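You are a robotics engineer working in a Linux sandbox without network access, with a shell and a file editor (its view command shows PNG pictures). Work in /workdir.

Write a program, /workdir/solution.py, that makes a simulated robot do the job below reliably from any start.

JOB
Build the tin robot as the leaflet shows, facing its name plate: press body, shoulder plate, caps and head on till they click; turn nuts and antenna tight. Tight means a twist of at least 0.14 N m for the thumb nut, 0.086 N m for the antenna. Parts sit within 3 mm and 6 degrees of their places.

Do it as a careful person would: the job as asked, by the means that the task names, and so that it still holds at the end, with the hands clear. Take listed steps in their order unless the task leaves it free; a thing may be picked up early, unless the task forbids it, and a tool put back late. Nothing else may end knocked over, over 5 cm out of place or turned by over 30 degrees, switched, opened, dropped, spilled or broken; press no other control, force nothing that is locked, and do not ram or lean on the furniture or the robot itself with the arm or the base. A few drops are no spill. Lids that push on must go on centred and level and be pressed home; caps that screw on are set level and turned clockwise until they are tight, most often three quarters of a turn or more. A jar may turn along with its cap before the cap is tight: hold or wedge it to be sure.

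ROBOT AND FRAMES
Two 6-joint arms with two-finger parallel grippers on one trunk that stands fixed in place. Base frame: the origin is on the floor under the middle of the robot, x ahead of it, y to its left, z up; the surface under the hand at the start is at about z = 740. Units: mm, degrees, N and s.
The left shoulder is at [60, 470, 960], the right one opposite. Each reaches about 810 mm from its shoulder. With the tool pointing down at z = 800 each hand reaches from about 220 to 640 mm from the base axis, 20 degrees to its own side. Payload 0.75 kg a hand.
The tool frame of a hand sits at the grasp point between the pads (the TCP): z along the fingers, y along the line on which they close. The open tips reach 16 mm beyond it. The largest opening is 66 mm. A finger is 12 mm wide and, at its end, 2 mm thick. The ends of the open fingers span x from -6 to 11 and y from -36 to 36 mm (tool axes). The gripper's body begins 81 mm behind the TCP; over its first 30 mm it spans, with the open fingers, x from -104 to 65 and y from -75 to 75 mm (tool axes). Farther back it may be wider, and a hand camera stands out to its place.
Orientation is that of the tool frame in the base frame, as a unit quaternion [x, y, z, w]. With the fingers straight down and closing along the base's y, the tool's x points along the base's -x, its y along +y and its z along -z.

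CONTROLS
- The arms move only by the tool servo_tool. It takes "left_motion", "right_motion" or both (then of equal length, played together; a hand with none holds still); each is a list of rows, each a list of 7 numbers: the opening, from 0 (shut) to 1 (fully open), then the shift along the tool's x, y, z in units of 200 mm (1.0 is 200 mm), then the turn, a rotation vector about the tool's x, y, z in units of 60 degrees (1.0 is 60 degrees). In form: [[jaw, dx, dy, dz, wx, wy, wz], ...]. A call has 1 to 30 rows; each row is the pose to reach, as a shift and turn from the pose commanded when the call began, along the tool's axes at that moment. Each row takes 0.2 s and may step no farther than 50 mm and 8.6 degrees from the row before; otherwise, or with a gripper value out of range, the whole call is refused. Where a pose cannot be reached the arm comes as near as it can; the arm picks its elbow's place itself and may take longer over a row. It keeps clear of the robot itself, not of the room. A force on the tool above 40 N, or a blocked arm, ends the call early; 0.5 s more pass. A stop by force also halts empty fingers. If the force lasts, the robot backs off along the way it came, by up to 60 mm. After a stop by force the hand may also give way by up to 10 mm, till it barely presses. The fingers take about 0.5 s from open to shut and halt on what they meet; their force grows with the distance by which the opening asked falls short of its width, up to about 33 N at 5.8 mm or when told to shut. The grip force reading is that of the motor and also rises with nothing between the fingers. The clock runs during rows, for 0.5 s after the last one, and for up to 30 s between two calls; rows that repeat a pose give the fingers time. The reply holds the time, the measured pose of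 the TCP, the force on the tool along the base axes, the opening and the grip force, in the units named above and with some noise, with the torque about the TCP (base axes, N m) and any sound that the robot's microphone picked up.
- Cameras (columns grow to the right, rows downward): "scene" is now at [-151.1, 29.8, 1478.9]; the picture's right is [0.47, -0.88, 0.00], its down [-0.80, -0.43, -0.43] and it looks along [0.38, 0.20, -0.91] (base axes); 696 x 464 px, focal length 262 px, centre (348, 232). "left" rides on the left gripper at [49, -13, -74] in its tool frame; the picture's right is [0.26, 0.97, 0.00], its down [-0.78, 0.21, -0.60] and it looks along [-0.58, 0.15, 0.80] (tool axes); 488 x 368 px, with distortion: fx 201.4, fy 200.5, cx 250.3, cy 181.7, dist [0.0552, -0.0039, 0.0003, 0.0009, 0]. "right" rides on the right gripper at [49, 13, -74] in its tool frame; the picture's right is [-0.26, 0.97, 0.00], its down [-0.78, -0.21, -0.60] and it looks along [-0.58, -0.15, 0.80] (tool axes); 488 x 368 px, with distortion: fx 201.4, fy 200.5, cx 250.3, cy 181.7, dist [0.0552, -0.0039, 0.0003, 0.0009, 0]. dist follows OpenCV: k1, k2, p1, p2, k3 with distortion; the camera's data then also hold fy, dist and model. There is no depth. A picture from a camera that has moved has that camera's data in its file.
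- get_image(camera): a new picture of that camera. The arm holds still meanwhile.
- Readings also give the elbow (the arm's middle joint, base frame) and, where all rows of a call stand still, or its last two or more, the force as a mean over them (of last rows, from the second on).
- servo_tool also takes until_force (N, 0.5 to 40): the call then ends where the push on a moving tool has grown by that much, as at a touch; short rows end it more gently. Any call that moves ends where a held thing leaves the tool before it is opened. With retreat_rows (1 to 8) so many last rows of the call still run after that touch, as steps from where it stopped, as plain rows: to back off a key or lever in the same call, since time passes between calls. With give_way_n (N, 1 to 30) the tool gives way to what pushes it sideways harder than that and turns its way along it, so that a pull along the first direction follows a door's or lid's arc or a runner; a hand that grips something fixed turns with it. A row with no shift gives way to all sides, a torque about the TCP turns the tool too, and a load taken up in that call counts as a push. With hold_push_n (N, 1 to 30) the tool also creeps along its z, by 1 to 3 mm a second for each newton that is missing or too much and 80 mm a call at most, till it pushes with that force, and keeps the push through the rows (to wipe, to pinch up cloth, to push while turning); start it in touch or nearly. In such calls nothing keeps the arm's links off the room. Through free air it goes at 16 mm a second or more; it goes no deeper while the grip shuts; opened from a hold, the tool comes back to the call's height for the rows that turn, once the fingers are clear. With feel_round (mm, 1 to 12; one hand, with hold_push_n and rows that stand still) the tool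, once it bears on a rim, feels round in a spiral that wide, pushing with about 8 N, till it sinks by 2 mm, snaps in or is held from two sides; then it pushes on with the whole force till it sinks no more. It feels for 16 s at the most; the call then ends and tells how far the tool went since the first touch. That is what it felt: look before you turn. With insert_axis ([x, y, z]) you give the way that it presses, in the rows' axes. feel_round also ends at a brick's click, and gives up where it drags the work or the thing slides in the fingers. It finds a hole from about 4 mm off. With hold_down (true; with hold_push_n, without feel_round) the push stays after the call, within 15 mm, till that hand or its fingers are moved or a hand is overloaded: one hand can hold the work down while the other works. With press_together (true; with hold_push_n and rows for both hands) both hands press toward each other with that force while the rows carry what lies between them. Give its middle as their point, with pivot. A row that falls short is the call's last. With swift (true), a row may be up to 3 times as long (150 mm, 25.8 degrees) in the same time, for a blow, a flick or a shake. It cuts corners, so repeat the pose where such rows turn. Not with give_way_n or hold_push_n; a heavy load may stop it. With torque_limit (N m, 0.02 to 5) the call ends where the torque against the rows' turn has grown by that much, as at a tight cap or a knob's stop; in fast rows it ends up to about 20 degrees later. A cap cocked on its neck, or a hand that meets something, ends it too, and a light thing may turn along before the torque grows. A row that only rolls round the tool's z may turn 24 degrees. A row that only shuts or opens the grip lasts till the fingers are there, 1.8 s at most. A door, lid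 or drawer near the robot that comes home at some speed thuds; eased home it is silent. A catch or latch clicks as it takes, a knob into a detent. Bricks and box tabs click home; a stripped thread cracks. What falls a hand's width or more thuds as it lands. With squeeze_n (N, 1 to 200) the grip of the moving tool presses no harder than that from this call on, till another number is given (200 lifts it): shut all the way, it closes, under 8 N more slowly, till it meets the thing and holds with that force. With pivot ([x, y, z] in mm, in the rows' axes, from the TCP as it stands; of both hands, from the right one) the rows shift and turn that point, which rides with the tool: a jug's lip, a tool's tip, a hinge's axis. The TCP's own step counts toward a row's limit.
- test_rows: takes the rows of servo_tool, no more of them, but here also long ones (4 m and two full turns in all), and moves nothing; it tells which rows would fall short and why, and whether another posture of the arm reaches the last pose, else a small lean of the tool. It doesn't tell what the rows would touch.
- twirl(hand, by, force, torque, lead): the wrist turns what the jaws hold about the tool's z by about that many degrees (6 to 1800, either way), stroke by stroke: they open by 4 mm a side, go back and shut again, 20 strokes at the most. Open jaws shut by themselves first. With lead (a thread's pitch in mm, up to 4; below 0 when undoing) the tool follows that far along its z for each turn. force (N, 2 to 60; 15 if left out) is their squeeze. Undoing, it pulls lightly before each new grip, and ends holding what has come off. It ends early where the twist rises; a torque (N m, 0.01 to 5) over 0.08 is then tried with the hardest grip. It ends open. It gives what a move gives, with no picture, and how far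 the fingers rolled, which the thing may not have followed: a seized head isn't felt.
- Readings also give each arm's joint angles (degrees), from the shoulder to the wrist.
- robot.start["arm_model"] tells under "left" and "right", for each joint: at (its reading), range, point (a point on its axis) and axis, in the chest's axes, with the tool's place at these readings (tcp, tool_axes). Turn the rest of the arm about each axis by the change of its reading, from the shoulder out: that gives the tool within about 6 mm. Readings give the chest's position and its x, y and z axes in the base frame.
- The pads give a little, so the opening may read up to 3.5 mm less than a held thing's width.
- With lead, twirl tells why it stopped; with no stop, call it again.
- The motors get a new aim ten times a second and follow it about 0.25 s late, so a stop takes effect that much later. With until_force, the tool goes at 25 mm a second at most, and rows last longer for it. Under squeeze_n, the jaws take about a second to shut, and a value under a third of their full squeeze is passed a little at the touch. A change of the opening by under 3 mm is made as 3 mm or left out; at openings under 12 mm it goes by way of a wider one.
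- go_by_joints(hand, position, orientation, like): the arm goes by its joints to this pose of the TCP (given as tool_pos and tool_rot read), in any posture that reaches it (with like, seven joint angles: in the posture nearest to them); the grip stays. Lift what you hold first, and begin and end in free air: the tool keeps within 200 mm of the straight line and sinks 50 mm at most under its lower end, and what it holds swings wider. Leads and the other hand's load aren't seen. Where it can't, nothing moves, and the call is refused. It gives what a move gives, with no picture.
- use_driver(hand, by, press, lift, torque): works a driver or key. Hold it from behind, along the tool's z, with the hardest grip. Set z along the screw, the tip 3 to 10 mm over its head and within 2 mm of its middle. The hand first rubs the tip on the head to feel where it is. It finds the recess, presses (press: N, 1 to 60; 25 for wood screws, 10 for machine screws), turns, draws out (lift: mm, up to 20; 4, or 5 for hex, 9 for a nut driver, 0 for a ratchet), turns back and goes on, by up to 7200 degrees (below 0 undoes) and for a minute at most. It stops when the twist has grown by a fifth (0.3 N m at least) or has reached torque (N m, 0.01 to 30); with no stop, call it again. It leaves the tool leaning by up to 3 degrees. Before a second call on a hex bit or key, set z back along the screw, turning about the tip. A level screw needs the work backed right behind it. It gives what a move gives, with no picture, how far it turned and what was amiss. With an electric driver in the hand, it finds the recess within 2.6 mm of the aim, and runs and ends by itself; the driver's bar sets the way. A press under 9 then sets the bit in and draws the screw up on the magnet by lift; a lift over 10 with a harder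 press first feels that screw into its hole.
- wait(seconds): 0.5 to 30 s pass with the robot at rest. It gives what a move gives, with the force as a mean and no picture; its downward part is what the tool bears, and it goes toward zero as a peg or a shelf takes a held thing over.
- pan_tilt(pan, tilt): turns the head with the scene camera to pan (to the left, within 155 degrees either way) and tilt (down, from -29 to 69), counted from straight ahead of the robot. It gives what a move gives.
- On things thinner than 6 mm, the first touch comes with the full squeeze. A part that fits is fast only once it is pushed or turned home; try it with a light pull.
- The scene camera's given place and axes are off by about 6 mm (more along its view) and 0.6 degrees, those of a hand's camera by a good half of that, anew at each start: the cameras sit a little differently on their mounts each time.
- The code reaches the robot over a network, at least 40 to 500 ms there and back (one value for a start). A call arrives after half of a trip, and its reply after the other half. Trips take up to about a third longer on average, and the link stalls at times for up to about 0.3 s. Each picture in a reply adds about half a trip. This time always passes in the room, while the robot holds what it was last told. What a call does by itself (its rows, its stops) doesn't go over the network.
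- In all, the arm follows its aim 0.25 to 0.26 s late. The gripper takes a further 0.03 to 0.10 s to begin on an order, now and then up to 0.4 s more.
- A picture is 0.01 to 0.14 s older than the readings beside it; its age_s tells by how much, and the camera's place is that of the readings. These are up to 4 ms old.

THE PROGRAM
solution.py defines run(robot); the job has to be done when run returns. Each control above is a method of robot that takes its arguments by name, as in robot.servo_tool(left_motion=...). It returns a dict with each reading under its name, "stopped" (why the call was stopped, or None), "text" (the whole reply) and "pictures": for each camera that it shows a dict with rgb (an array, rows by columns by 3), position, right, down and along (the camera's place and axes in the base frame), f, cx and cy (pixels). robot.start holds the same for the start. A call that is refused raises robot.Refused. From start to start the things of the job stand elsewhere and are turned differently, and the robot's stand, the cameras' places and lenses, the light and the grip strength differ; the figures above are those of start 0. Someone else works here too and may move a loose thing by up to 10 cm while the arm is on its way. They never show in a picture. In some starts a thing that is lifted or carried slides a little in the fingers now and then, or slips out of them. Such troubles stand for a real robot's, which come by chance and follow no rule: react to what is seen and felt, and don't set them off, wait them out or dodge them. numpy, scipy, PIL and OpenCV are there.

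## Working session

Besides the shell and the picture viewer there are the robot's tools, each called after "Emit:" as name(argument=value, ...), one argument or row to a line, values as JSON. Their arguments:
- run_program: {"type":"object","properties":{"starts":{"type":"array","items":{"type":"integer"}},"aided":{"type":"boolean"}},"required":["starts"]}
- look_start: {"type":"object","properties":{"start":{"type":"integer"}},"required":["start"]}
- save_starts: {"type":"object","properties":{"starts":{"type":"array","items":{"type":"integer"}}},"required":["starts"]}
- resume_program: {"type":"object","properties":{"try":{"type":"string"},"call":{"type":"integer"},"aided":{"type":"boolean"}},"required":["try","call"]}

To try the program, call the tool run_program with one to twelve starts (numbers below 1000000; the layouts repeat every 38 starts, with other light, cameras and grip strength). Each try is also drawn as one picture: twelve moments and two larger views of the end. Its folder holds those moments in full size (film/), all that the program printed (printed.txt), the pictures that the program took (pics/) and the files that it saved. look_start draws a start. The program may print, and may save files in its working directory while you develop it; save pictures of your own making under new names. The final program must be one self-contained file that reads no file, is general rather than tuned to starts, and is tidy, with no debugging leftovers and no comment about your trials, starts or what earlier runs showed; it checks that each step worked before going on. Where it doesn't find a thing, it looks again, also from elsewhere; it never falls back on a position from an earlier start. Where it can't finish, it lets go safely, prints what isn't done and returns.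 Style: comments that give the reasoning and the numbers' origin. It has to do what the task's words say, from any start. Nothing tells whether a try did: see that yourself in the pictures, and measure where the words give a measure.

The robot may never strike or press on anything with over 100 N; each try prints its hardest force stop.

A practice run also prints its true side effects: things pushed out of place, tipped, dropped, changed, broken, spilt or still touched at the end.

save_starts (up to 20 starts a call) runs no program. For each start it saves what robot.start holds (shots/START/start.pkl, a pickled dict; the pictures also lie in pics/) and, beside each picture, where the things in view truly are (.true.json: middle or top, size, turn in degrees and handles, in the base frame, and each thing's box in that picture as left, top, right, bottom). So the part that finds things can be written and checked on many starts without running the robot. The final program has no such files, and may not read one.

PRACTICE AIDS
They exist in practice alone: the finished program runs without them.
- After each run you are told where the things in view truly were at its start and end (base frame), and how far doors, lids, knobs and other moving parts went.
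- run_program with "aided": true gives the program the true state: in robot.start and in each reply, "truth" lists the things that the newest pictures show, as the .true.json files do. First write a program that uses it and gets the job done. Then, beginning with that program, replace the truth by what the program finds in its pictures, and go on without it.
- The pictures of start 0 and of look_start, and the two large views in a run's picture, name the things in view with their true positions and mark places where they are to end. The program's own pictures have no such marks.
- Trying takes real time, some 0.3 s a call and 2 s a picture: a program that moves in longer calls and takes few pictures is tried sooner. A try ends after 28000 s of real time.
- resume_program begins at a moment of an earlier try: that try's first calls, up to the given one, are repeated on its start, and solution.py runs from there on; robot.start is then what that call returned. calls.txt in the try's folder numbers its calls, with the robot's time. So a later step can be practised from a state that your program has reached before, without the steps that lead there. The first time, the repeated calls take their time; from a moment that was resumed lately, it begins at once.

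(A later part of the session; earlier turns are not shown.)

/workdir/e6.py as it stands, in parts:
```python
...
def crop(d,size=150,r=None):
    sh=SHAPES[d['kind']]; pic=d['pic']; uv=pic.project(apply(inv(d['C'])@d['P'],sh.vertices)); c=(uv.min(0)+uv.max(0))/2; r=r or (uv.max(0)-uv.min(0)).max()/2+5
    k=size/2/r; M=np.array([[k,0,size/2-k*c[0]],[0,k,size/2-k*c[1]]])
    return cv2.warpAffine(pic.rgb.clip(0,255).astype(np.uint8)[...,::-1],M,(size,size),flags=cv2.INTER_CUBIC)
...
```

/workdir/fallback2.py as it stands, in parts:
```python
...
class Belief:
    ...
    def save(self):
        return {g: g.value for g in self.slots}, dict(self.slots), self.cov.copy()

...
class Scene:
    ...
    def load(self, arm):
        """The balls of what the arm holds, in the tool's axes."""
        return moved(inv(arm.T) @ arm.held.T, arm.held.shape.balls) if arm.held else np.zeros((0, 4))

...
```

```bash
cd /workdir && sed -n 52,197p src/i_build.py; sed -n 132,220p src/h_handle.py; sed -n 388,490p src/h_handle.py; sed -n 47,97p src/f_scene.py
```

```text
class Builder(Handler):
    HOVER = 7.0     # A part is lined up this far before its first gate.
    SWEEP = 93.0    # Half the stand's diagonal, with 12 mm to spare.

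    def __init__(self, robot):
        super().__init__(robot)
        self.steps = [Step(*step) for step in STEPS]

    def built(self, kind):
        return next(part for part in self.kit if part.kind == kind and part.built)

    def corridor(self, start, end):
        """The room that the stand sweeps, turning as it may."""
        sweep = Shape(rod(2 * self.SWEEP, 0, 100, BLACK))
        return [(shift(*point, TABLE_Z), sweep) for point in np.linspace(start, end, 2 + int(np.linalg.norm(end - start) / 40))]

    def within(self, part, shapes):
        balls = moved(part.T, part.shape.balls)
        return any(shape.gaps(apply(inv(T), balls[:, :3]), balls[:, 3]).min() < 0 for T, shape in shapes)

    def rack_gap(self, *corners):
        """How near the stand comes to the rack on ways through these points; sliding swings its corners by a third as far."""
        stand, rack = self.built('stand'), self.first('rack')
        corners = np.broadcast_arrays(stand.T[:2, 3], *corners)
        way = np.concatenate([np.linspace(a, b, 12) for a, b in zip(corners, corners[1:])])
        if not rack.guess:
            return np.full(way.shape[1], 99.0)
        slid = np.linalg.norm(np.diff(way, axis=0, prepend=way[:1]), axis=2).cumsum(0)
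        edge = apply(rack.T, list(product(np.linspace(-75, 75, 9), (-22, 22), [0])))[:, :2]
        seen = np.abs((edge - way[:, :, None]) @ stand.T[:2, :2])
        square = np.linalg.norm(np.maximum(seen - stand.shape.high[:2], 0), axis=3).min(2)
        return np.maximum(square - slid / 3, np.linalg.norm(seen, axis=3).min(2) - self.SWEEP)[1:].min(0)

    def choose_site(self):
        """Where to build, and where to slide the stand next; the rack has to stay, so the way may lead round it.

        Twirling needs an upright hand, which reaches 560 mm at the antenna's height."""
        here = self.built('stand').T[:2, 3]
        grid = np.stack(np.meshgrid(np.arange(280, 600, 10.0), np.arange(-50, 350, 10.0)), -1).reshape(-1, 2)
        grid = np.r_[[here], grid[self.beyond_table(grid) < -90]]
        left, right = (np.linalg.norm(grid - arm.linkage.shoulder[:2], axis=1) for arm in self.arms)
        length = np.linalg.norm(grid - here, axis=1)
        costs = (0.02 * np.maximum(left - 460, 0) + 0.02 * np.maximum(right - 780, 0) + 0.003 * length + (length > 0)
                 + 100 * ((left > 515) | (left < 340) | (right > 860)) + 2 * (self.rack_gap(grid) < 5) * (length > 0))
        costs += 0.012 * np.maximum(self.beyond_table(grid) + 170, 0)       # What falls should stay on the table.
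        # The key goes in from 115 mm to the side, where the hand must still be able to lean either way.
        key = np.linalg.norm(grid + 115 * self.built('stand').T[:2, 0] - self.left.linkage.shoulder[:2], axis=1)
        costs += 0.04 * np.maximum(key - 515, 0)
        # The right hand passes its parts over at the table's front edge, midway between the arms: that has to stay free.
        front = -self.table[np.argmin(self.table[:, 0]), 2] / self.table[:, 0].min()
        costs += 0.06 * np.maximum(220 - np.linalg.norm(grid - [max(front + 60, 300), 0], axis=1), 0)
        way = np.linspace(np.broadcast_to(here, grid.shape), grid, 12)
        for part in self.parts:
            if part.host is None and not part.built:
                gaps = cdist(way.reshape(-1, 2), apply(part.T, part.shape.balls[:, :3])[:, :2]).min(1).reshape(12, -1)
                if part.kind == 'rack':
                    costs += 2 * ramp(gaps[-1], 170, 100) + 30 * ramp(gaps[-1], 110, 80) * (length > 0)
                else:
                    costs += 0.3 * ramp(gaps[-1], 170, 100) + (gaps.min(0) < 100) * (length > 0)
        hemmed = np.zeros(len(grid))
        for T, shape in self.fixtures:
            P = apply(inv(T), np.c_[grid, np.full(len(grid), TABLE_Z + 10)])
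            hemmed += 0.2 * (30 - shape.gaps(P, np.full(len(P), 150.0)))
        site = grid[np.argmin(costs + hemmed)]
        if self.rack_gap([site])[0] > 5:
            return site, site
        costs = (0.003 * (length + np.linalg.norm(grid - site, axis=1)) + 0.1 * np.maximum(15 - self.rack_gap(grid, site), 0)
                 + 0.02 * np.maximum(left - 620, 0) + 0.1 * hemmed + 100 * (length < 40))
        return site, grid[np.argmin(costs)]

    def drag_stand(self, site):
        """The stand outweighs the hand's payload, so it is slid by the foot of its leading rod."""
        arm, stand = self.left, self.built('stand')
        way = np.r_[site - stand.T[:2, 3], 0]
        ahead = max(GRIPS['stand'], key=lambda grip: stand.T[:3, :3] @ grip.centre @ way)

        def aslant(grasp):
            return abs(np.cross(stand.T[:3, :3] @ grasp.across, unit(way))[2])

        others = self.obstacles([stand])
        holds = list(islice(self.holds(arm, stand, stand.T, others, [
            g for g in grasps('stand') if g.grip is ahead and abs(g.tilt) >= 20]), 120))
        holds.sort(key=lambda hold: hold[0] - 0.8 * min(abs(hold[1].tilt), 30) + 60 * aslant(hold[1]))
        for share, (_, grasp) in product((1, 0.7, 0.4), holds):
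            # A pull along the pads makes the rod creep out of them within some 110 mm; a pull across them doesn't.
            pull = way * min(share, 80 / (aslant(grasp) * np.linalg.norm(way) + 1))
            if all(self.room(arm, stand, shift(*(pull * t)) @ stand.T, grasp, others) for t in (1, 0.5)):
                note('drag', pull, grasp.spin, grasp.tilt, aslant(grasp))
                if self.close_on(arm, stand, grasp):
                    start = arm.T
                    arm.glide(shift(*pull) @ start, step=10)
                    self.lay(stand, shift(*((arm.T - start)[:3, 3] * [1, 1, 0])) @ stand.T, 8, 15)
                    arm.grip(grasp.gape)
                    arm.glide(arm.T @ shift(0, 0, -self.BACK), raised(arm.T @ shift(0, 0, -self.BACK), 45))
                    self.travel(arm, self.viewpoint(arm, stand.centre, (0, 25, -25), (0, 12, 25)), Arm.FULL)
                    self.sight(arm, stand, 24)
                return
        raise Trouble('the left hand can not get at the stand')

    def survey_stand(self):
        """Views of the stand from several sides place it, and teach both arms their true poses near it."""
        stand = self.built('stand')
        for arm in self.arms:
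            facing = heading(stand.centre - arm.linkage.shoulder)
            views = [(0, 10, 260), (-70, 0, 210), (70, 0, 210), (0, 0, 170)] if arm is self.left else [(0, 35, 260), (-45, 45, 230), (45, 45, 230)]
            for yaw, pitch, distance in views:
                q = arm.posture(self.aimed(arm, stand.centre, downward(stand.centre, facing + yaw, pitch), distance))
                if q is not None and self.gaps(arm, arm.balls(q), self.obstacles(), ()).min() > 15:
                    self.travel(arm, q, Arm.FULL)
                    self.sight(arm, stand, 24)
            self.park(arm)

    def prepare_site(self):
        stand = self.built('stand')
        for _ in range(9):
            site, stop = self.choose_site()
            note('site', site, stop, stand.T[:2, 3], heading(stand.T[:3, 0]))
            if np.linalg.norm(site - stand.T[:2, 3]) < 25:
                break
            corridor = self.corridor(stand.T[:2, 3], stop) + self.corridor(stop, site)
            for part in self.loose():
                if self.within(part, corridor):
                    self.fetch(part, self.upright_grasps(part), corridor)
            self.drag_stand(stop)
        self.survey_stand()
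        self.clear_shadow()

    def clear_shadow(self):
        """Moves away the parts that no hand could get at once the robot has grown beside them."""
        stand, fixtures = self.built('stand'), self.fixtures
        places, robot = {'stand': stand.T}, []
        for step in self.steps:
            places[step.kind] = places[step.host] @ step.seat
            for part in self.loose():
                if part.kind == step.kind:
                    finals, others = self.upright_grasps(part), self.loose()
                    try:
                        self.fixtures = fixtures + robot
                        shadowed = self.next_move(part, finals, (), others) is None
                    finally:
                        self.fixtures = fixtures
                    if shadowed:
                        note('shadowed', part.kind, part.centre)
                        self.fetch(part, finals, [(stand.T, Shape(rod(300, 0, 250, BLACK)))])
            robot.append((places[step.kind], Swollen(SHAPES[step.kind])))

    def spots(self, part, arm, obstacles):
        """Free places on the table for the part: near it, and well within the left arm's reach."""
        grid = np.stack(np.meshgrid(np.arange(200, 720, 15.0), np.arange(-600, 850, 15.0)), -1).reshape(-1, 2)
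        radius = np.linalg.norm(np.sort(part.shape.high - part.shape.low)[1:]) / 2
        grid = grid[self.beyond_table(grid) < -min(radius, 35) - 20]
        P, gaps = np.c_[grid, np.full(len(grid), TABLE_Z + 10)], np.full(len(grid), 30.0)
        for T, shape in obstacles:
            gaps = np.minimum(gaps, shape.gaps(apply(inv(T), P), np.full(len(P), radius)))
        reach, own = (np.linalg.norm(grid - a.linkage.shoulder[:2], axis=1) for a in (self.left, arm))
        costs = (0.15 * np.linalg.norm(grid - part.centre[:2], axis=1) - 2 * gaps + np.maximum(reach - 520, 0)
                 + 0.5 * np.maximum(320 - reach, 0) + 0.3 * np.maximum(own - 560, 0) + 0.6 * np.maximum(self.beyond_table(grid) + 90, 0))
        chosen = []
        for k in np.argsort(costs):
            if gaps[k] > 10 and own[k] < 720 and all(np.linalg.norm(grid[k] - spot) > 35 for spot in chosen):
                chosen.append(grid[k])
                if len(chosen) == 30:
                    break
        return chosen

    def places(self, arm, part, grasp, up, spot, obstacles):
        """Yields the poses in which the arm can set the part down from this grasp, with `up` upward."""
        if grasp.H[:3, 2] @ up > -math.cos(STEEPEST * RAD):
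            return
        options = []
        for yaw in range(0, 360, 20):
            P = shift(*spot) @ turn(Z, yaw) @ resting(part.shape, up)
            T = P @ grasp.H
            if np.linalg.norm(T[:3, 3] - T[:3, 2] * arm.linkage.hand - arm.linkage.shoulder) < 605:
                q = arm.posture(T)
                if q is not None:
                    options.append((abs(q[3]) + 0.3 * abs(q[5]) + 2 * max(45 - q[2], 0) + max(30 - q[4], 0), yaw, P))
        for _, _, P in sorted(options)[:10]:
            found = self.room(arm, part, P, grasp, obstacles)
            if found and found[1] > 6:
                yield P

    def next_move(self, part, finals, keep_out=(), ignored=()):
        """The arm and the grasp for the part's next move, and where to set it down (None: it stays in the hand).

        `finals` are the grasps that the part can go on with. With `keep_out`, it only has to leave those shapes.
        Returns None if no move gains anything."""
        obstacles = self.obstacles([part, part.host, *ignored])
        if not keep_out:
            for _, grasp in self.best_holds(self.left, part, obstacles, finals):
                return self.left, grasp, None
        up, later, every = part.T[2, :3], self.obstacles([part]) + list(keep_out), grasps(part.kind)
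        righting = [grasp for grasp in every if grasp.H[2, 2] < -math.cos(52 * RAD)]

        def upright(grasp, lean=40):
            # Where the hand would have to lean by over 45 degrees, the part is set down aslant and rocks upright.
            way = -grasp.H[:3, 2]
            return turn(np.cross(Z, way), angle_between(way, Z) - lean)[:3, 2] if way[2] < 0.7 else Z

        def can(arms, P, options):
            return any(next(self.holds(arm, part, P, later, options), None) for arm in arms)

        def nearer(P):
            reach, was = (np.linalg.norm((T[:3, 3] - self.left.linkage.shoulder)[:2]) for T in (P, part.T))
            return up[2] < 0.9 or bool(keep_out) or reach < was - 40 or can([self.left], P, every[::7]) and not can([self.left], part.T, every)

        # In the order of how much a move gains: which grasps serve, which way is up then, and what must hold there.
        aims = [(righting, upright, lambda P: can([self.left], P, finals)), (righting, upright, nearer)]
        if part.kind in RACKED and up[2] < 0.9:
            aims = [(every, lambda grasp: up, lambda P: can([self.left], P, finals))]
        if up[2] < -0.5:
            # What lies upside down is first set on its side; what can't stand there, aslant on an edge, to tip upright.
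            lean = 40 if any(abs(rest[2]) < 0.2 for rest in RESTS[part.kind]) else 52
            aims.append(([g for g in every if 0.5 < g.H[2, 2] < 0.65], lambda grasp: upright(grasp, lean), lambda P: True))
        if up[2] < 0.9:
            aims.append((every, lambda grasp: up, lambda P: can(self.arms, P, righting)))
        slewed = (Grasp(g.grip, g.spin, g.tilt, 0, slew, up) for g in every for slew in (0, -15, 15, -30, 30, -45, 45)
                  if abs(g.across @ up) < 0.1 and g.H[:3, 2] @ up < -0.5 and (part.kind not in RACKED or not slew) and part.host is None)
        aims.append((slewed, lambda grasp: up, lambda P: can(self.arms, P, righting)))
        for options, upward, serves in aims:
            options = list(options)
            picks = [(cost, arm, grasp) for arm in self.arms for cost, grasp in self.best_holds(arm, part, obstacles, options)]
            # A hand that leans reaches farther, so such grasps are tried too, after the best.
            picks += [(cost + 100, arm, grasp) for arm in self.arms for cost, grasp in
                      self.best_holds(arm, part, obstacles, [g for g in options if abs(g.tilt) >= 30], 4)]
            spots = {arm: self.spots(part, arm, later) for arm in {pick[1] for pick in picks}}
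            for first, last in ((0, 4), (4, 30)):
                for _, arm, grasp in sorted(picks, key=lambda pick: pick[0]):
                    for spot in spots[arm][first:last]:
                        tries = 1 if REPEAT.get(part.kind) == ROUND and upward(grasp) is Z else 5
                        for P in islice(self.places(arm, part, grasp, upward(grasp), spot, later), tries):
                            if serves(settled(part.shape, P)):
                                return arm, grasp, P
        return None

    def put_away(self, arm):
        """Sets down what the hand holds, with as little turning as may be. If that has failed twice,
        the part is lowered by feel: over a free spot if there is a way to one, or else where it is."""
        part, obstacles = arm.held, self.obstacles()
        spots, arm.grasp = self.spots(part, arm, obstacles), copy(arm.grasp)
        arm.grasp.H, arm.failures = inv(part.T) @ arm.T, arm.failures + 1
        ups = sorted(RESTS[part.kind], key=lambda up: -up @ part.T[2, :3])
        for up, spot in product(ups, spots[arm.failures - 1:] if arm.failures < 3 else []):
            for P in self.places(arm, part, arm.grasp, up, spot, obstacles):
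                return self.set_down(arm, P)
        height = TABLE_Z + 30 + max(self.load(arm)[:, 2].max(), 16)
        postures = (arm.posture(downward([*spot, height], heading(spot - arm.linkage.shoulder[:2]))) for spot in spots)
        for q in islice((q for q in postures if q is not None), 2):
            if self.route(arm, q) is not None:
                self.travel(arm, q)
                break
        part.misses = 2
        self.feel_down(arm)

    def shove(self, point, radius):
        """Pushes a thing that can't be made out or gripped with the fingertips, so that it comes to lie in the open."""
        obstacles, options = self.obstacles(), []
        for arm, yaw in product(self.arms, range(0, 360, 30)):
            frame = shift(*point[:2], TABLE_Z) @ turn(Z, yaw)
            end = apply(frame, [[30 + radius, 0, 10]])
            if arm.held or self.beyond_table(end[0]) > -40:
                continue
            crowded = -min(shape.gaps(apply(inv(T), end), np.array([radius]))[0] for T, shape in obstacles)
            # Chance keeps a second try from being the same as the first.
            cost = 2 * crowded + 0.3 * abs(np.linalg.norm(end - arm.linkage.shoulder) - 480) + 30 * np.random.random()
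            # The fingertips pass 6 mm over the table, or as far over the stand's plate.
            for height, half, pitch, lean in product((6, 21), (0, 180), (0, -20, 20, -40, 40), (0, -25, 25)):
                hand = shift(0, 0, height) @ turn(X, lean) @ downward(np.zeros(3), half, pitch) @ shift(-3.6, 0, -16.2)
                path = [frame @ shift(x, 0, z) @ hand for x, z in ((-radius - 12, 60), (-radius - 12, 0), (0, 0), (30, 0), (20, 60))]
                options.append((cost + abs(pitch) + abs(lean) + 3 * height, arm, path))
        for _, arm, path in sorted(options, key=lambda option: option[0]):
            way = [arm.posture(T) for T in path]
            if all(q is not None and np.abs(q - way[0]).max() < 50 for q in way) and all(
                    self.gaps(arm, arm.balls(q, 12), obstacles, ()).min() > 2 for q in way):
                note('shove', arm.side, point, path[3][:3, 3] - path[2][:3, 3], path[2][:3, 2:])
                self.park(arm.other)
                self.travel(arm, way[0], 12)
                arm.glide(*path[1:], step=8)
                return

    def loose(self):
        return [part for part in self.parts if part.host is None and not part.built and part.kind != 'rack']

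    def upright_grasps(self, part):
        return [g for g in grasps(part.kind) if g.grip.final and not g.tilt]

    def make_room(self, part, finals, keep_out):
        """Moves away a loose neighbour that keeps the hands from the part. Returns False if there is none."""
        others = [other for other in self.loose() if other is not part]
        move = self.next_move(part, finals, keep_out, others)
        hands_room = [(shift(*part.centre[:2], TABLE_Z), Shape(rod(360, 0, 100, BLACK)))]
        for other in others if move else []:
            if not self.room(move[0], part, part.T, move[1], [(other.T, other.shape)]):
                note('blocker', other.kind, other.centre)
                self.fetch(other, self.upright_grasps(other), [*keep_out, *hands_room], False)
                return True
        return False

    def fetch(self, part, finals, keep_out=(), may_clear=True):
        """Moves the part till the left hand holds it by a final grasp, or till it has left the shapes `keep_out`."""
        for _ in range(8):
            stubborn = part.misses > 2 and part.host is None
            move = None if stubborn else self.next_move(part, finals, keep_out)
            if move is None:
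                if may_clear and not stubborn and self.make_room(part, finals, keep_out):
                    continue
                if part.host is None:
                    self.lose(part)
                    self.shove(part.whence, part.shape.radius)
                    part.misses = 0
                raise Trouble('no hand can get at the %s' % part.kind)
            arm, grasp, place = move
            note('move', part.kind, arm.side, grasp.grip.centre, grasp.spin, grasp.tilt, grasp.slew, part.centre, place is not None and place[:3, 3])
            if self.pick(arm, part, grasp):
                if place is None:
                    return
                self.set_down(arm, place)
                if keep_out:
                    return
        raise Trouble('the %s could not be brought to hand' % part.kind)
class Scene:
    def __init__(self, robot):
        self.robot, self.belief = robot, Belief()
        self.left, self.right = self.arms = [Arm(robot, side, self.belief) for side in ('left', 'right')]
        self.left.other, self.right.other = self.right, self.left
        self.fixtures = [(np.eye(4), DECK)]     # The poses and shapes of what is only in the way.
        self.table = None                       # The outline of the table's top, as far as it was seen.
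        self.kit = [Part(kind) for kind in SHAPES for _ in range(2 if kind in TWINS else 1)]
        for part in self.kit:
            if part.kind in RACKED:
                self.put(part, self.first('rack'), shift(*RACKED[part.kind]), [1, 0.5, 0.5, 2, 1, 1])
        for arm in self.arms:
            self.place_camera(arm)

    @property
    def parts(self):
        """The parts whose places are known."""
        return [part for part in self.kit if part.root.guess]

    def first(self, kind):
        return next(part for part in self.kit if part.kind == kind)

    def put(self, part, host, T, spread, about=None):
        """Gives the part a new guess: T in the frame of its host, which is a part, an arm or None for the table.

        The spread counts along the host's axes, and its turns are about the part's middle or the point `about`."""
        self.forget(part)
        middle = shift(*(apply(T, part.shape.centre) if about is None else about))
        part.guess = self.belief.add(Guess(middle), spread)
        part.host, part.links = host, [part.guess, inv(middle) @ T]
        if host in self.arms:
            host.held = part

    def lay(self, part, T, slack=3.0, spin=4.0):
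        self.put(part, None, T, [slack, slack, 0.15, 0.1, 0.1, spin])
        part.ups = [T[2, :3]]

    def forget(self, part):
        self.belief.drop(part.guess)
        if part.host in self.arms:
            part.host.held = None
        part.guess, part.links, part.host = None, [], None

    def lose(self, part):
        """A part that fell or was struck may lie any way up."""
        part.whence = part.centre if part.guess else part.whence
        self.forget(part)
        part.ups = RESTS[part.kind]

    # Looking.
```

```bash
cd /workdir && python - <<'EOF'
from PIL import Image, ImageDraw
d='runs/075_start208/pics/'
W=Image.new('RGB',(1500,1000))
for k,n in enumerate(['007_scene','594_scene']):
    im=Image.open(d+n+'.png').convert('RGB'); print(im.size)
    W.paste(im.crop((110,110,610,276)).resize((1500,498),Image.LANCZOS),(0,500*k))
W.save('v1.png')
EOF
ls lay | head -100 | tr '\n' ' '; python - <<'EOF'
import json
for t in json.load(open('/workdir/lay/18.json')): print(t if not isinstance(t,dict) else {k:t[k] for k in list(t)[:4]})
EOF
```

```text
(696, 464)
(696, 464)
1.json 10.json 11.json 12.json 13.json 14.json 15.json 16.json 17.json 18.json 19.json 2.json 20.json 21.json 22.json 23.json 24.json 25.json 26.json 27.json 28.json 29.json 3.json 30.json 31.json 32.json 33.json 34.json 35.json 36.json 37.json 5.json 6.json 7.json 8.json 9.json {'name': 'robot stand', 'centre': [561.0, 66.0, 790.0], 'size': [130.0, 100.0, 100.0], 'yaw': -83.0}
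{'name': 'robot foot', 'centre': [339.0, 163.0, 748.0], 'size': [32.0, 57.0, 16.0], 'yaw': 14.0}
{'name': 'robot leg', 'centre': [453.0, 372.0, 763.0], 'size': [24.0, 24.0, 46.0], 'yaw': 165.0}
{'name': 'robot foot', 'centre': [393.0, 393.0, 748.0], 'size': [32.0, 57.0, 16.0], 'yaw': -156.0}
{'name': 'robot leg', 'centre': [453.0, 230.0, 763.0], 'size': [24.0, 24.0, 46.0], 'yaw': 172.0}
{'name': 'hip plate', 'centre': [539.0, 425.0, 745.0], 'size': [80.0, 56.0, 11.0], 'yaw': -144.0}
{'name': 'spring motor', 'centre': [436.0, 69.0, 757.0], 'size': [36.0, 26.0, 34.0], 'yaw': 96.0}
{'name': 'chest panel', 'centre': [603.0, 296.0, 761.0], 'size': [56.0, 4.0, 35.0], 'yaw': -91.0}
{'name': 'winding key', 'centre': [603.0, 222.0, 763.0], 'size': [68.0, 4.0, 38.0], 'yaw': -91.0}
{'name': 'robot arm', 'centre': [507.0, -244.0, 748.0], 'size': [33.0, 89.0, 16.0], 'yaw': 67.0}
{'name': 'robot arm', 'centre': [392.0, -400.0, 748.0], 'size': [33.0, 89.0, 16.0], 'yaw': 170.0}
{'name': 'neck ring', 'centre': [603.0, -193.0, 745.0], 'size': [30.0, 30.0, 10.0], 'yaw': 179.0}
{'name': 'crown disc', 'centre': [598.0, -353.0, 745.0], 'size': [32.0, 30.0, 10.0], 'yaw': -173.0}
{'name': 'thumb nut', 'centre': [404.0, 249.0, 747.0], 'size': [20.0, 20.0, 14.0], 'yaw': -171.0}
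{'name': 'thumb nut', 'centre': [526.0, 286.0, 747.0], 'size': [20.0, 20.0, 14.0], 'yaw': -38.0}
{'name': 'robot body', 'centre': [461.0, -104.0, 768.0], 'size': [80.0, 56.0, 72.0], 'yaw': -33.0}
```

View /workdir/v1.png

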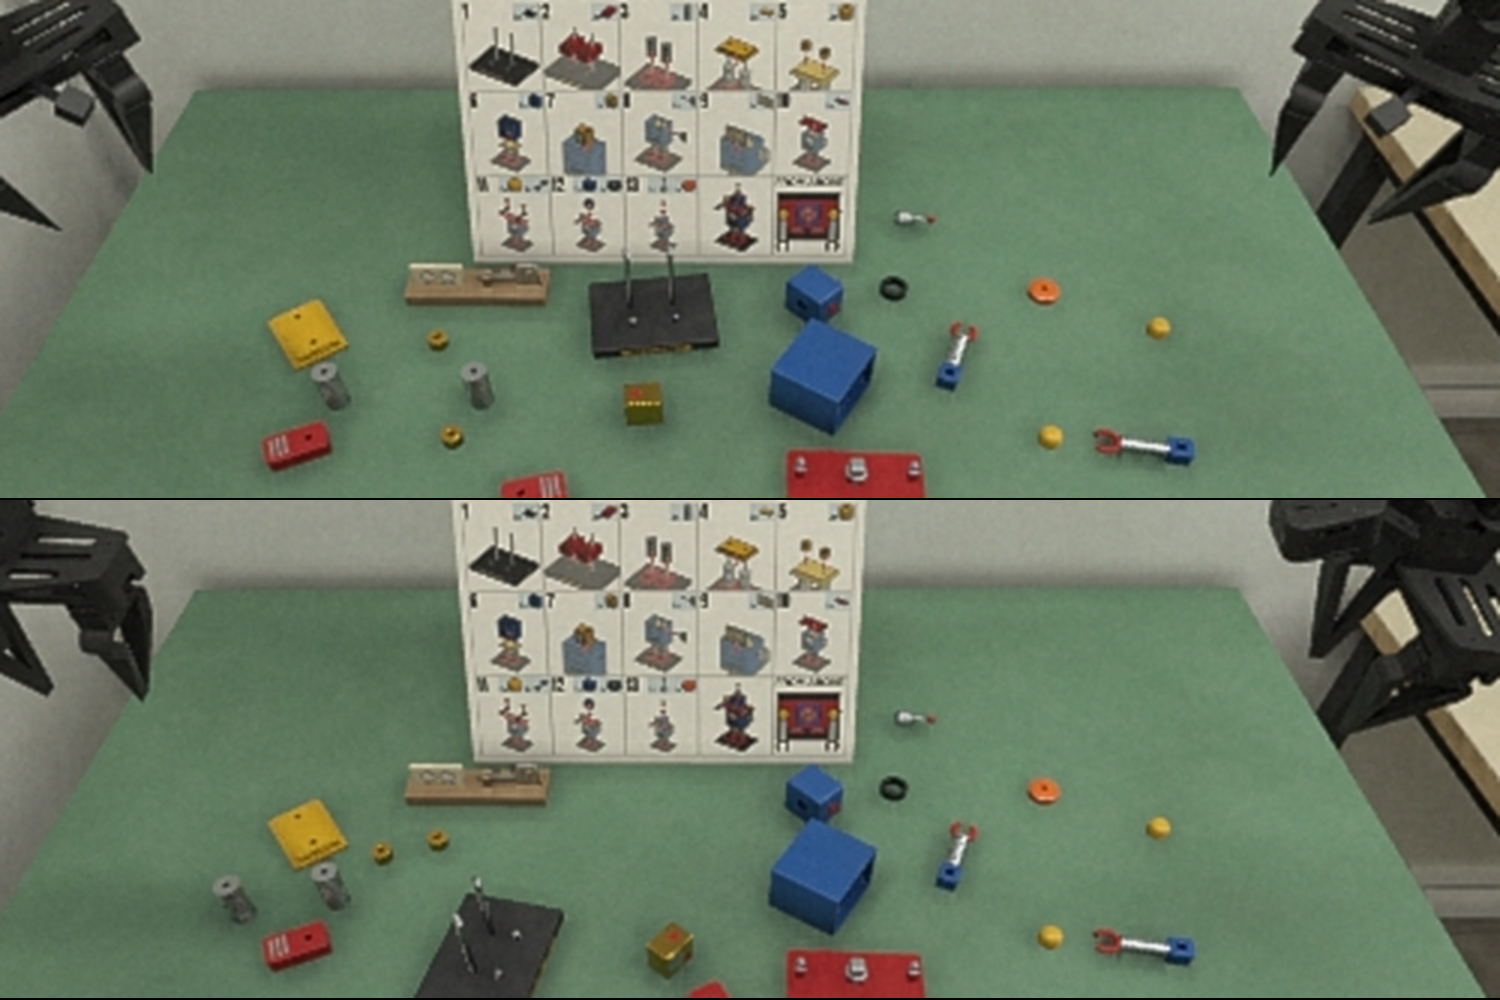

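```bash
cd /workdir && cat xp.py | head -150; cat dr.py; sed -n 1,131p src/h_handle.py; grep -n "LEAFLET" -B2 -A2 src/b_parts.py
```

```text
# helpers for experiments
import dev
from dev import *
import pickle as _p
class G: every={}; n=0; t0=time.time(); quiet=False
def note(*a):
    if not G.quiet: open('out.txt','a').write('%d '%G.n+' '.join('%.2f'%x if isinstance(x,float) else str(x) for x in a)+'\n')
def note_joints(arm):
    if G.quiet: return
    import re
    T,ax,pt=arm.linkage.frames(arm.q); M=np.array(eval(re.search(arm.side+r'_ft_torque: (\[.*?\])',arm.text).group(1)))
    tau=np.cross(ax,T[:3,3]-pt)@arm.force/1000+ax@M
    open('joints.txt','a').write(' '.join('%.3f'%x for x in np.r_[G.n,arm.side=='left',arm.sure,arm.q,arm.aim,arm.lean,tau])+'\n')
def note_fit(sc,viewers,views,parts,found,seen,jump):
    if G.quiet: return
    note('    fit',''.join(v.side[0] for v in viewers),' '.join('%s %.2f/%d'%(p.kind,found[p],seen[p]) for p in parts),'jump %.1f'%jump)
    for v,S in zip(viewers,views): cv2.imwrite('ov_%04d%s.jpg'%(G.n,v.side[0]),overlay(S,2,False))
def note_drafts(view,blob,best):
    note('    blob',len(blob),view.ground(blob.mean(0),12)[0][:2].round(),' | '.join('%s %s %d g%d q%.2f l%d'%(d.part.kind,'xyz'[np.abs(d.rest[2,:3]).argmax()]+'+-'[int(d.rest[2,:3].sum()<0)],heading((d.P@inv(d.rest))[:3,0]),d.gain,d.quality,d.lead) for d in sorted(best,key=lambda d:-d.lead)[:3]))
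def note_error(e):
    if not isinstance(e,Trouble):
        import traceback; note('EXCEPTION',traceback.format_exc())
def note_view(sc,arm,point):
    if not G.quiet: sc.truth=sc.robot.truth; save(sc,'view',point)
def note_stage(sc,tag):
    if G.quiet: return
    sc.truth=sc.robot.truth; save(sc,tag)
    k=tag.split()[-1]
    if sc.truth and tag.startswith('done'):
        for cam in ('left',): 
            note('   truth',[(np.round(to_step(inv(truth_pose(st)[1])@truth_pose(t)[1]),1).tolist()) for st in sc.truth if st['name']=='robot stand' for t in sc.truth if NAME.get(t['name'])==k and t['foot_top_z'][0]>750])
def report(sc):
    seen={}
    def grab(cam):
        sc.robot.get_image(camera=cam)
        for t in sc.robot.truth or []: seen[t['name'],tuple(np.round(t['centre']))]=t
    grab('scene'); st=sc.built('stand')
    for arm,yaw,z in ((sc.left,0,200),(sc.right,0,200)):
        p=st.T[:3,3]+z*Z; f=heading(p-arm.linkage.shoulder)
        for pitch,d in product((45,30,60),(200,240,280)):
            q=arm.posture(sc.aimed(arm,p,downward(p,f+yaw,pitch),d,(0,-.5)))
            if q is not None and sc.gaps(arm,arm.balls(q),sc.obstacles()).min()>15:
                sc.travel(arm,q,66); grab(arm.side); sc.park(arm); break
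    json.dump(list(seen.values()),open('final.json','w'))
for _k in ('note_error','note_stage','note','note_joints','note_fit','note_drafts','note_view'): setattr(dev,_k,globals()[_k])
class Rec:
    "wraps the robot: counts calls and logs"
    def __init__(s,robot,n0=0): s.r=robot; s.start=robot.start; s.Refused=robot.Refused; G.n=n0; s.truth=robot.start.get('truth'); s.log=open('log.txt','a'); s.last=robot.start
    def __getattr__(s,k):
        f=getattr(s.r,k)
        def call(**kw):
            t0=time.time()
            try: r=f(**kw)
            except s.Refused as e:
                note('REFUSED',k,e); raise
            G.n+=1; s.last=r
            if r.get('truth'):
                s.truth=r['truth']
                for t in r['truth']: G.every[t['name'],tuple(np.round(t['centre']))]=t
            t=r['text']; s.log.write('#%d %s %s real %.1f\n%s\n'%(G.n,k,{a:(b if 'motion' not in a else len(b)) for a,b in kw.items()},time.time()-t0,t if k!='get_image' else '')); s.log.flush()
            extra=[l for l in t.split('\n') if l and k!='get_image' and not l.startswith(('time_s','left_','right_','chest','head pan','left joints allow','right joints allow'))]
            if extra: note('  >>',k,' | '.join(extra)[:400])
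            return r
        return call
class _P(_p.Pickler):
    def persistent_id(s,o):
        if isinstance(o,Rec): return 'robot'
        if o is Finder.UNKNOWN: return 'unknown'
        if isinstance(o,Shape):
            for k,v in SHAPES.items():
                if o is v: return 'shape:'+k
        if isinstance(o,Grip):
            for k,v in GRIPS.items():
                if o in v: return 'grip:%s:%d'%(k,v.index(o))
class _U(_p.Unpickler):
    def persistent_load(s,i): return s.robot if i=='robot' else Finder.UNKNOWN if i=='unknown' else SHAPES[i[6:]] if i[0]=='s' else GRIPS[i.split(':')[1]][int(i.split(':')[2])]
def save(obj,tag='',point=None):
    obj.point=point
    for a in obj.arms: a.picture.maps={}
    _P(open('ck_%d.pkl'%G.n,'wb')).dump((G.n,obj)); note('CHECKPOINT',tag,'real %.0f'%(time.time()-G.t0))
def load(path,robot=None):
    u=_U(open('/workdir/runs/'+path,'rb')); u.robot=robot; G.n,obj=u.load()
    new=[Step(*s) for s in STEPS]
    for a,b in zip(getattr(obj,'steps',[]),new):
        a.__dict__.update({k:v for k,v in b.__dict__.items() if k not in('part','spin','done','begun') and (k!='pushes' or k not in a.__dict__)}); a.__dict__.setdefault('begun',False)
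    for a in obj.arms: a.__dict__.setdefault('clicked',False); a.__dict__.setdefault('thudded',False); a.__dict__.setdefault('calls',0); a.__dict__.setdefault('stops',0); a.__dict__.setdefault('failures',0); a.picture.maps={}
    if hasattr(obj.left,'grasp') and not hasattr(obj.left.grasp.grip,'flat'): obj.left.grasp.grip.flat=False; obj.left.grasp.grip.short=0
    for p in obj.kit: p.__dict__.setdefault('ups',RESTS[p.kind][:1]); p.__dict__.setdefault('doubted',False); p.__dict__.setdefault('misses',0); p.__dict__.setdefault('whence',np.zeros(3))
    return obj
def stub(sc,things,extra=()):
    for n,T in [truth_pose(t) for t in things if t['name'] in NAME]+list(extra):
        if n not in('key','panel'): sc.lay(Part(n),T)
def hull(pts): return ConvexHull(np.array(pts,float)).equations
class Aided(Builder):
    def seek(s,arm,part):
        c=[truth_pose(t)[1] for t in s.robot.truth if NAME.get(t['name'])==part.kind]
        note('SEEK',part.kind,len(c))
        if c and part.host is None: s.lay(part,min(c,key=lambda T:np.linalg.norm(T[:3,3]-part.T[:3,3])))
        s.fit([arm],[part],(12,8,4,2),30)
def setup4(robot):
    sc=Aided(robot); R=lambda k,up,x,y,yaw:(k,shift(x,y)@turn(Z,yaw)@resting(SHAPES[k],np.array(up,float)))
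    things=json.load(open('/workdir/shots/4/pics/000_scene.true.json'))['things']
    stub(sc,things,[R('shoulder',Z,328.4,-37.9,65),R('head',Y,364+3,-385-7,-30),R('cap',Z,534,-101,0),R('cap',Z,640,-215,0),R('antenna',Y,594,-110,66),R('rack',Z,635.3,361.8,-84)])
    rack=sc.parts[-1]
    for n,T in [truth_pose(t) for t in things]:
        if n in('key','panel'): sc.put(Part(n),rack,inv(rack.T)@T,[1,.5,.5,2,1,1])
    sc.parts[0].built=True
    sc.fixtures=[(shift(712,156,740),LEAFLET)]; sc.table=hull([(270,-620),(270,790),(980,790),(980,-620)])
    sc.steps=[Step(*s) for s in STEPS]
    return sc
def nearest(sc,step):
    step.part=min((p for p in sc.parts if p.kind==step.kind and not p.built),key=lambda p:np.linalg.norm(p.centre-sc.left.linkage.shoulder))
def do(sc,k):
    step=sc.steps[k]; nearest(sc,step); sc.fetch(step.part,sc.final_grasps(step)); save(sc,'held %d %s'%(k,step.kind))
    v=sc.put_on(step); save(sc,'in %d'%k)
    if step.finish=='screw': sc.screw(step)
    else:
        if step.finish=='press': sc.press(step)
        sc.leave(step,v)
    save(sc,'done %d %s'%(k,step.kind))
def why(sc,arm,part,g,P=None,obs=None):
    P=part.T if P is None else P; T=sc.tool_for(P,g); q=arm.posture(T)
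    if q is None: return 'ik'
    way=[q]+[arm.posture(U,q,2.0) for U in (T@shift(0,0,-20),T@shift(0,0,-sc.BACK),raised(T,30))]
    if any(p is None for p in way): return 'ik2'
    b=np.concatenate([arm.balls(p,g.gape) for p in way[:3]])
    o=['low %.1f self %.1f'%(b[:,2].min()-740,part.shape.gaps(apply(inv(P),b[:,:3]),b[:,3]).min())]
    for p in sc.parts:
        d=p.shape.gaps(apply(inv(p.T),b[:,:3]),b[:,3]).min()
        if d<6 and p is not part: o.append('%s %.1f'%(p.kind,d))
    o.append('fix %.1f'%min(s.gaps(apply(inv(U),b[:,:3]),b[:,3]).min() for U,s in sc.fixtures)); o.append('tab %.1f'%(b[:,2]-b[:,3]-740)[b[:,3]>=5].min())
    return ' '.join(o)
def why_seat(sc,step,g):
    arm=sc.left; out=[]
    for spin in range(0,360,max(REPEAT.get(step.kind,360),90)):
        way=[arm.posture(sc.goal(step,d,spin)@g.H,None,3.) for d in (step.gates[0]+20,step.gates[0],step.gates[0]/2,0)]
        if any(q is None for q in way): out.append('ik'); continue
        b=np.concatenate([arm.balls(q,g.grip.width+6) for q in way])
        out.append(str([(p.kind,round(float(d),1)) for p in sc.parts if p is not step.part for d in [p.shape.gaps(apply(inv(p.T),b[:,:3]),b[:,3]).min()] if d<4]))
    return out
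def dry(sc,verbose=True):
    fin=lambda g:g.grip.final and not g.tilt; moves=0; fails=[]; t0=time.time()
    site=sc.choose_site(); st=sc.built('stand'); cor=sc.corridor(st.T[:2,3],site)
    if np.linalg.norm(site-st.T[:2,3])>=25:
        for p in sc.loose():
            if sc.within(p,cor):
                try: a,g,P=sc.next_move(p,[g for g in grasps(p.kind) if fin(g)],cor); sc.lay(p,P); moves+=1
                except Trouble as e: fails.append('clear '+p.kind)
        sc.lay(st,shift(*(site-st.T[:2,3]))@st.T)
    clear=moves
from rp import *
class Dry(Job):
    def take_stock(s,needed): pass
    def survey_stand(s): pass
    def park(s,arm): arm.tool.q=s.rest_posture(arm)
    def travel(s,arm,goal,jaw=None):
        if goal is None: raise Trouble('out of reach')
        if s.route(arm,goal) is None: s.log.append('NOROUTE')
        arm.tool.q=goal
    def sight(s,*a): pass
    def close_on(s,arm,part,g):
        s.park(arm.other); s.travel(arm,arm.posture(s.tool_for(part.T,g)@shift(0,0,-s.BACK),None,.5))
        arm.tool.q=arm.posture(s.tool_for(part.T,g)); arm.glide=lambda *p,**k: setattr(arm.tool,'q',arm.line([arm.T,*p],20,arm.q)[-1]); arm.grip=lambda *a,**k:None
        return True
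    def pick(s,arm,part,g):
        s.close_on(arm,part,g); s.cur=part; arm.grasp=g; arm.glide(raised(arm.T,30)); return True
    def set_down(s,arm,P,blind=False):
        s.log.append(s.cur.kind[:3]+arm.side[0]+('s%d'%arm.grasp.slew if arm.grasp.slew else '')); s.lay(s.cur,settled(s.cur.shape,P))
    def drag_stand(s,site): s.log.append('DRAG'); Job.drag_stand(s,site); s.lay(s.built('stand'),s.built('stand').T)
def scene(s,truth):
    if os.path.exists('lay/%d.pkl'%s):
        sc=load('../lay/%d.pkl'%s); L=layout(s); d=dict(L)
        for k,m in (('stand','stand'),('rack','key')):
            p=sc.first(k)
            if abs(wrap(heading(sc.first(m).T[:3,0])-heading(d[m][:3,0])))>90: sc.lay(p,p.T@turn(Z,180))
        if truth:
            w=world(s)
            for p in sc.kit:
                if p.host is None and not any(q.kind==p.kind and np.linalg.norm(q.centre-p.centre)<25 for q in w.parts):
                    for q in w.missing():
                        if q.kind==p.kind: w.lay(q,p.T); break
            w.table=sc.table; w.fixtures=sc.fixtures; sc=w
    else: sc=world(s)
    sc.__class__=Dry; sc.log=[]
    for a in sc.arms: sc.park(a); a.opening=66
    return sc
def rehearse(sc):
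    t0=time.time(); fails=[]
    try: sc.prepare_site()
    except Trouble as e: fails.append('SETUP '+str(e))
    sc.log.append('|')
    for step in sc.steps:
        kin=[p for p in sc.parts if p.kind==step.kind and not p.built]
        if kin:
            step.part=sc.choose(step)
            try: sc.fetch(step.part,sc.final_grasps(step))
            except Trouble as e: fails.append('%s at %s'%(e,step.part.centre[:2].round())); 
        else: step.part=next(p for p in sc.kit if p.kind==step.kind and not p.built); sc.log.append('?'+step.kind)
        sc.seat(step,[.1]*6); step.done=True; sc.park(sc.left)
    return ' '.join(sc.log),fails,round(time.time()-t0)
if __name__=='__main__':
    for s in map(int,sys.argv[2:]):
        try: print(s,*rehearse(scene(s,int(sys.argv[1]))),flush=True)
        except Exception as e: import traceback; print(s,traceback.format_exc()[-400:],flush=True)


# ---------------------------------------------------------------------------
# Picking parts up and setting them down, till the left hand holds one as it is to go on.
# ---------------------------------------------------------------------------

PAD = np.array([3.0, 0.0, 12.2])    # The middle of the pads in the tool's axes, 4 mm from the fingertips.
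STEEPEST = 56                       # With more lean than this, the cameras come down to the table.


class Grip:
    """Two faces to take a part by. A grip that isn't `final` only serves to move or turn the part.

    A `flat` grip is for a thin part that has fallen over: the fingertips' corners take it by its edges.
    With it, the part has to be let go `short` of its place, as the fingers are in the way."""

    def __init__(self, centre, axis, width, final=True, room=22.0, pad=PAD, flat=False, short=0.0):
        self.centre, self.axis, self.width, self.final = np.array(centre, float), axis, width, final
        self.room, self.pad, self.flat, self.short = room, pad, flat, short


ON_AXIS = PAD * [0, 1, 1]           # What is to be twirled has to sit on the wrist's axis.
GRIPS = {
    # A rod slips out of the narrow fingertips when the stand is slid, so it is taken 16 mm deeper, and aslant.
    'stand': [Grip((s * 22, 6, 41), X, 5.6, room=14, pad=PAD - 16 * Z) for s in BOTH],
    'foot': [Grip((0, 0, 9), Y, 56.4), Grip((0, 0, 9), X, 31.4, False)],
    'leg': [Grip((0, 0, 36), X, 24), Grip((0, 0, 41), X, 24, False, pad=PAD + 1.5 * Z)],
    'hip': [Grip((0, 0, 9.8), Y, 45.1, room=12), Grip((0, 0, 2.5), Y, 56, False)],
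    'nut': [Grip((0, 0, 8.5), X, 19.4, pad=ON_AXIS), Grip((0, 0, 5.5), X, 19.4, False)],
    # The body lies on its only side that is narrow enough for the fingers, so it is turned by a side wall.
    'body': [Grip((0, 0, 62), Y, 56)] + [Grip((x, y, z), X, 4, False, 18) for y, z, x in product((-12, 12), (66, 6), (-38, 38))],
    'motor': [Grip((0, 0, 30), X, 35.2), Grip((0, 0, 30), Y, 25.3), Grip((0, 0, 17), X, 35.2, False),
              Grip((0, 0, 17), Y, 25.3, False)],
    # Held at the outer end of its wing, the key leaves room for a hand that leans over the body.
    'key': [Grip((2, 0, 4), Y, 3.8), Grip((6, 0, 9), Y, 3.8), Grip((0, 0, 10), X, 25.4, room=14, flat=True, short=12)],
    'panel': [Grip((0, 0, 30), Y, 3.8), Grip((0, 0, 29), X, 55.8, flat=True)],
    'shoulder': [Grip((0, 0, 29), Y, 11.8), Grip((0, 0, 29), X, 11.8)],
    'arm': [Grip((0, 0, 8.5), X, 20.8), Grip((0, -30, 8), X, 14.3, False)],
    'cap': [Grip((0, 0, 6.5), X, 21)],
    'ring': [Grip((0, 0, 6), X, 29.8)],
    # The pads have to cover the head's round ears, or they slide off them.
    # Lying, it can also be taken by its top and bottom, above its rod.
    'head': [Grip((0, 0, 28), Y, 41.6), Grip((0, 0, 20.3), X, 53.8, False, pad=PAD - 5 * Z)]
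    + [Grip((*spot, 18.5), Z, 37, False) for spot in ((0, 11), (0, -11), (12, 0), (-12, 0))],
    'crown': [Grip((0, 0, 6), X, 31.4), Grip((0, 0, 3.5), X, 31.4, False)],
    'antenna': [Grip((0, 0, 8.5), X, 17.4, pad=ON_AXIS)],
}


class Grasp:
    """A grip with a direction for the hand; H is the tool's pose in the part's frame.

    The hand is spun about the part's z, skewed off the faces, and tilted about the line that it shuts on.
    A slewed grasp is also turned off the faces about the direction `up`; it only serves to fetch a far part nearer."""

    def __init__(self, grip, spin, tilt, skew=0, slew=0, up=Z, room=None):
        self.grip, self.spin, self.tilt, self.skew, self.slew = grip, spin, tilt, skew, slew
        pole = X if grip.axis is Z else Z
        self.across = turn(pole, spin)[:3, :3] @ grip.axis
        axes = turn(up, slew)[:3, :3] @ np.c_[np.cross(self.across, -pole), self.across, -pole]
        self.H = pose(grip.centre, axes) @ turn(X, skew) @ turn(Y, tilt) @ shift(*-grip.pad)
        self.gape = min(grip.width / math.cos(slew * RAD) + (room or grip.room) + 0.3 * abs(slew), Arm.FULL)


@cache
def grasps(kind):
    spins = range(0, 360, ROUND if REPEAT.get(kind) == ROUND or kind == 'stand' else 180)
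    # What stands in the rack can't be turned, but has some play in its slot; a skew gives 20 mm more reach.
    skews = (0, -6, 6) if kind in RACKED else (0,)
    tilts = [*range(-170, 181, 10), -55, -45, 45, 55]
    options = (Grasp(grip, spin, tilt, skew) for grip in GRIPS[kind] for spin in spins for tilt in tilts for skew in skews
               if not grip.flat or abs(tilt) >= 40 and not skew)

    def fits(grasp):
        balls = moved(grasp.H, hand_balls(grasp.gape))
        return SHAPES[kind].gaps(balls[:, :3], balls[:, 3]).min() >= 0

    return list(filter(fits, options))


class Handler(Finder):
    BACK = 45.0     # The hand looks from this far before a grasp, and leaves by as much.

    def tool_for(self, P, grasp):
        """The tool's pose for a grasp, lifted where a fingertip would come within 1.3 mm of the table."""
        T = P @ grasp.H
        lowest = apply(T, [(x, y * grasp.grip.width / 2, 16.2) for x in (-1.3, 8.6) for y in BOTH])[:, 2].min()
        return raised(T, np.clip(TABLE_Z + 1.3 - lowest, 0, 7 if grasp.grip.flat else 3))

    def room(self, arm, part, P, grasp, obstacles):
        """The readings for a grasp of the part at P, and the least gap on the way in; None if it can't be done."""
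        T = self.tool_for(P, grasp)
        q = arm.posture(T)
        if q is None:
            return None
        way = [q] + [arm.posture(U, q, 2.0) for U in (T @ shift(0, 0, -20), T @ shift(0, 0, -self.BACK), raised(T, 30))]
        if any(p is None for p in way):
            return None
        gape = grasp.gape
        balls = np.concatenate([arm.balls(p, gape) for p in way[:3]])
        if balls[:, 2].min() < TABLE_Z + 1.5 or part.shape.gaps(apply(inv(P), balls[:, :3]), balls[:, 3]).min() < 0:
            return None
        balls = np.r_[balls, arm.balls(way[3], grasp.grip.width)]
        # The fingertips may come close to the table; for this test they are lifted off it.
        balls[:, 2] = np.maximum(balls[:, 2], np.where(balls[:, 3] < 5, TABLE_Z + 12, 0))
        gap = self.gaps(arm, balls, obstacles, ()).min()
        return (q, gap) if gap > 2.5 else None

    def holds(self, arm, part, P, obstacles, options):
        """Yields those of the grasps that the arm can take the part by, with their costs; upright and near ones first."""
        if not options:
            return
        tools = P @ np.array([g.H for g in options])
        wrists = tools[:, :3, 3] - tools[:, :3, 2] * arm.linkage.hand - arm.linkage.shoulder
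        lean, span = np.degrees(np.arccos(np.clip(-tools[:, 2, 2], -1, 1))), np.linalg.norm(wrists, axis=1)
        # The camera is best on the shoulder's side of the hand, where the wrist's roll is in its middle.
        roll = np.abs(wrap(np.degrees(np.arctan2(-tools[:, 1, 0], -tools[:, 0, 0]) - np.arctan2(wrists[:, 1], wrists[:, 0]))))
        costs = lean + 0.1 * roll + 0.3 * np.maximum(span - 560, 0) + 0.2 * np.maximum(300 - span, 0)
        costs += [6 * abs(grasp.skew) + abs(grasp.slew) + 3 * GRIPS[part.kind].index(grasp.grip)
                  + 100 * grasp.grip.flat for grasp in options]
        # Chance keeps a grasp that has failed from being tried over and over.
        costs += 25 * part.misses * np.random.random(len(options))
        for k in np.argsort(costs):
            if lean[k] < STEEPEST and span[k] < 605 and abs(tools[k, 2, 1]) < 0.2:
                found = self.room(arm, part, P, options[k], obstacles)
                if found:
                    yield costs[k] + 3 * max(10 - found[1], 0), options[k]

    def best_holds(self, arm, part, obstacles, options, count=8):
        return sorted(islice(self.holds(arm, part, part.T, obstacles, options), count), key=lambda hold: hold[0])

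56-DECK = Shape(box(600, 1200, 0, 837, BLACK, x=-121))
57-# The leaflet leans back by 30 degrees from its foot line, which lies along y; its prop is behind it.
58:LEAFLET = Shape(Solid([(0, rect(230, 440) + [110, 0]), (270, rect(8, 440) + [154, 0])], CREAM))
59-SHAPES = {
60-    'stand': Shape(box(129.1, 99.2, 2.5, 14.7, BLACK, corner=2, crease=0.3),
```

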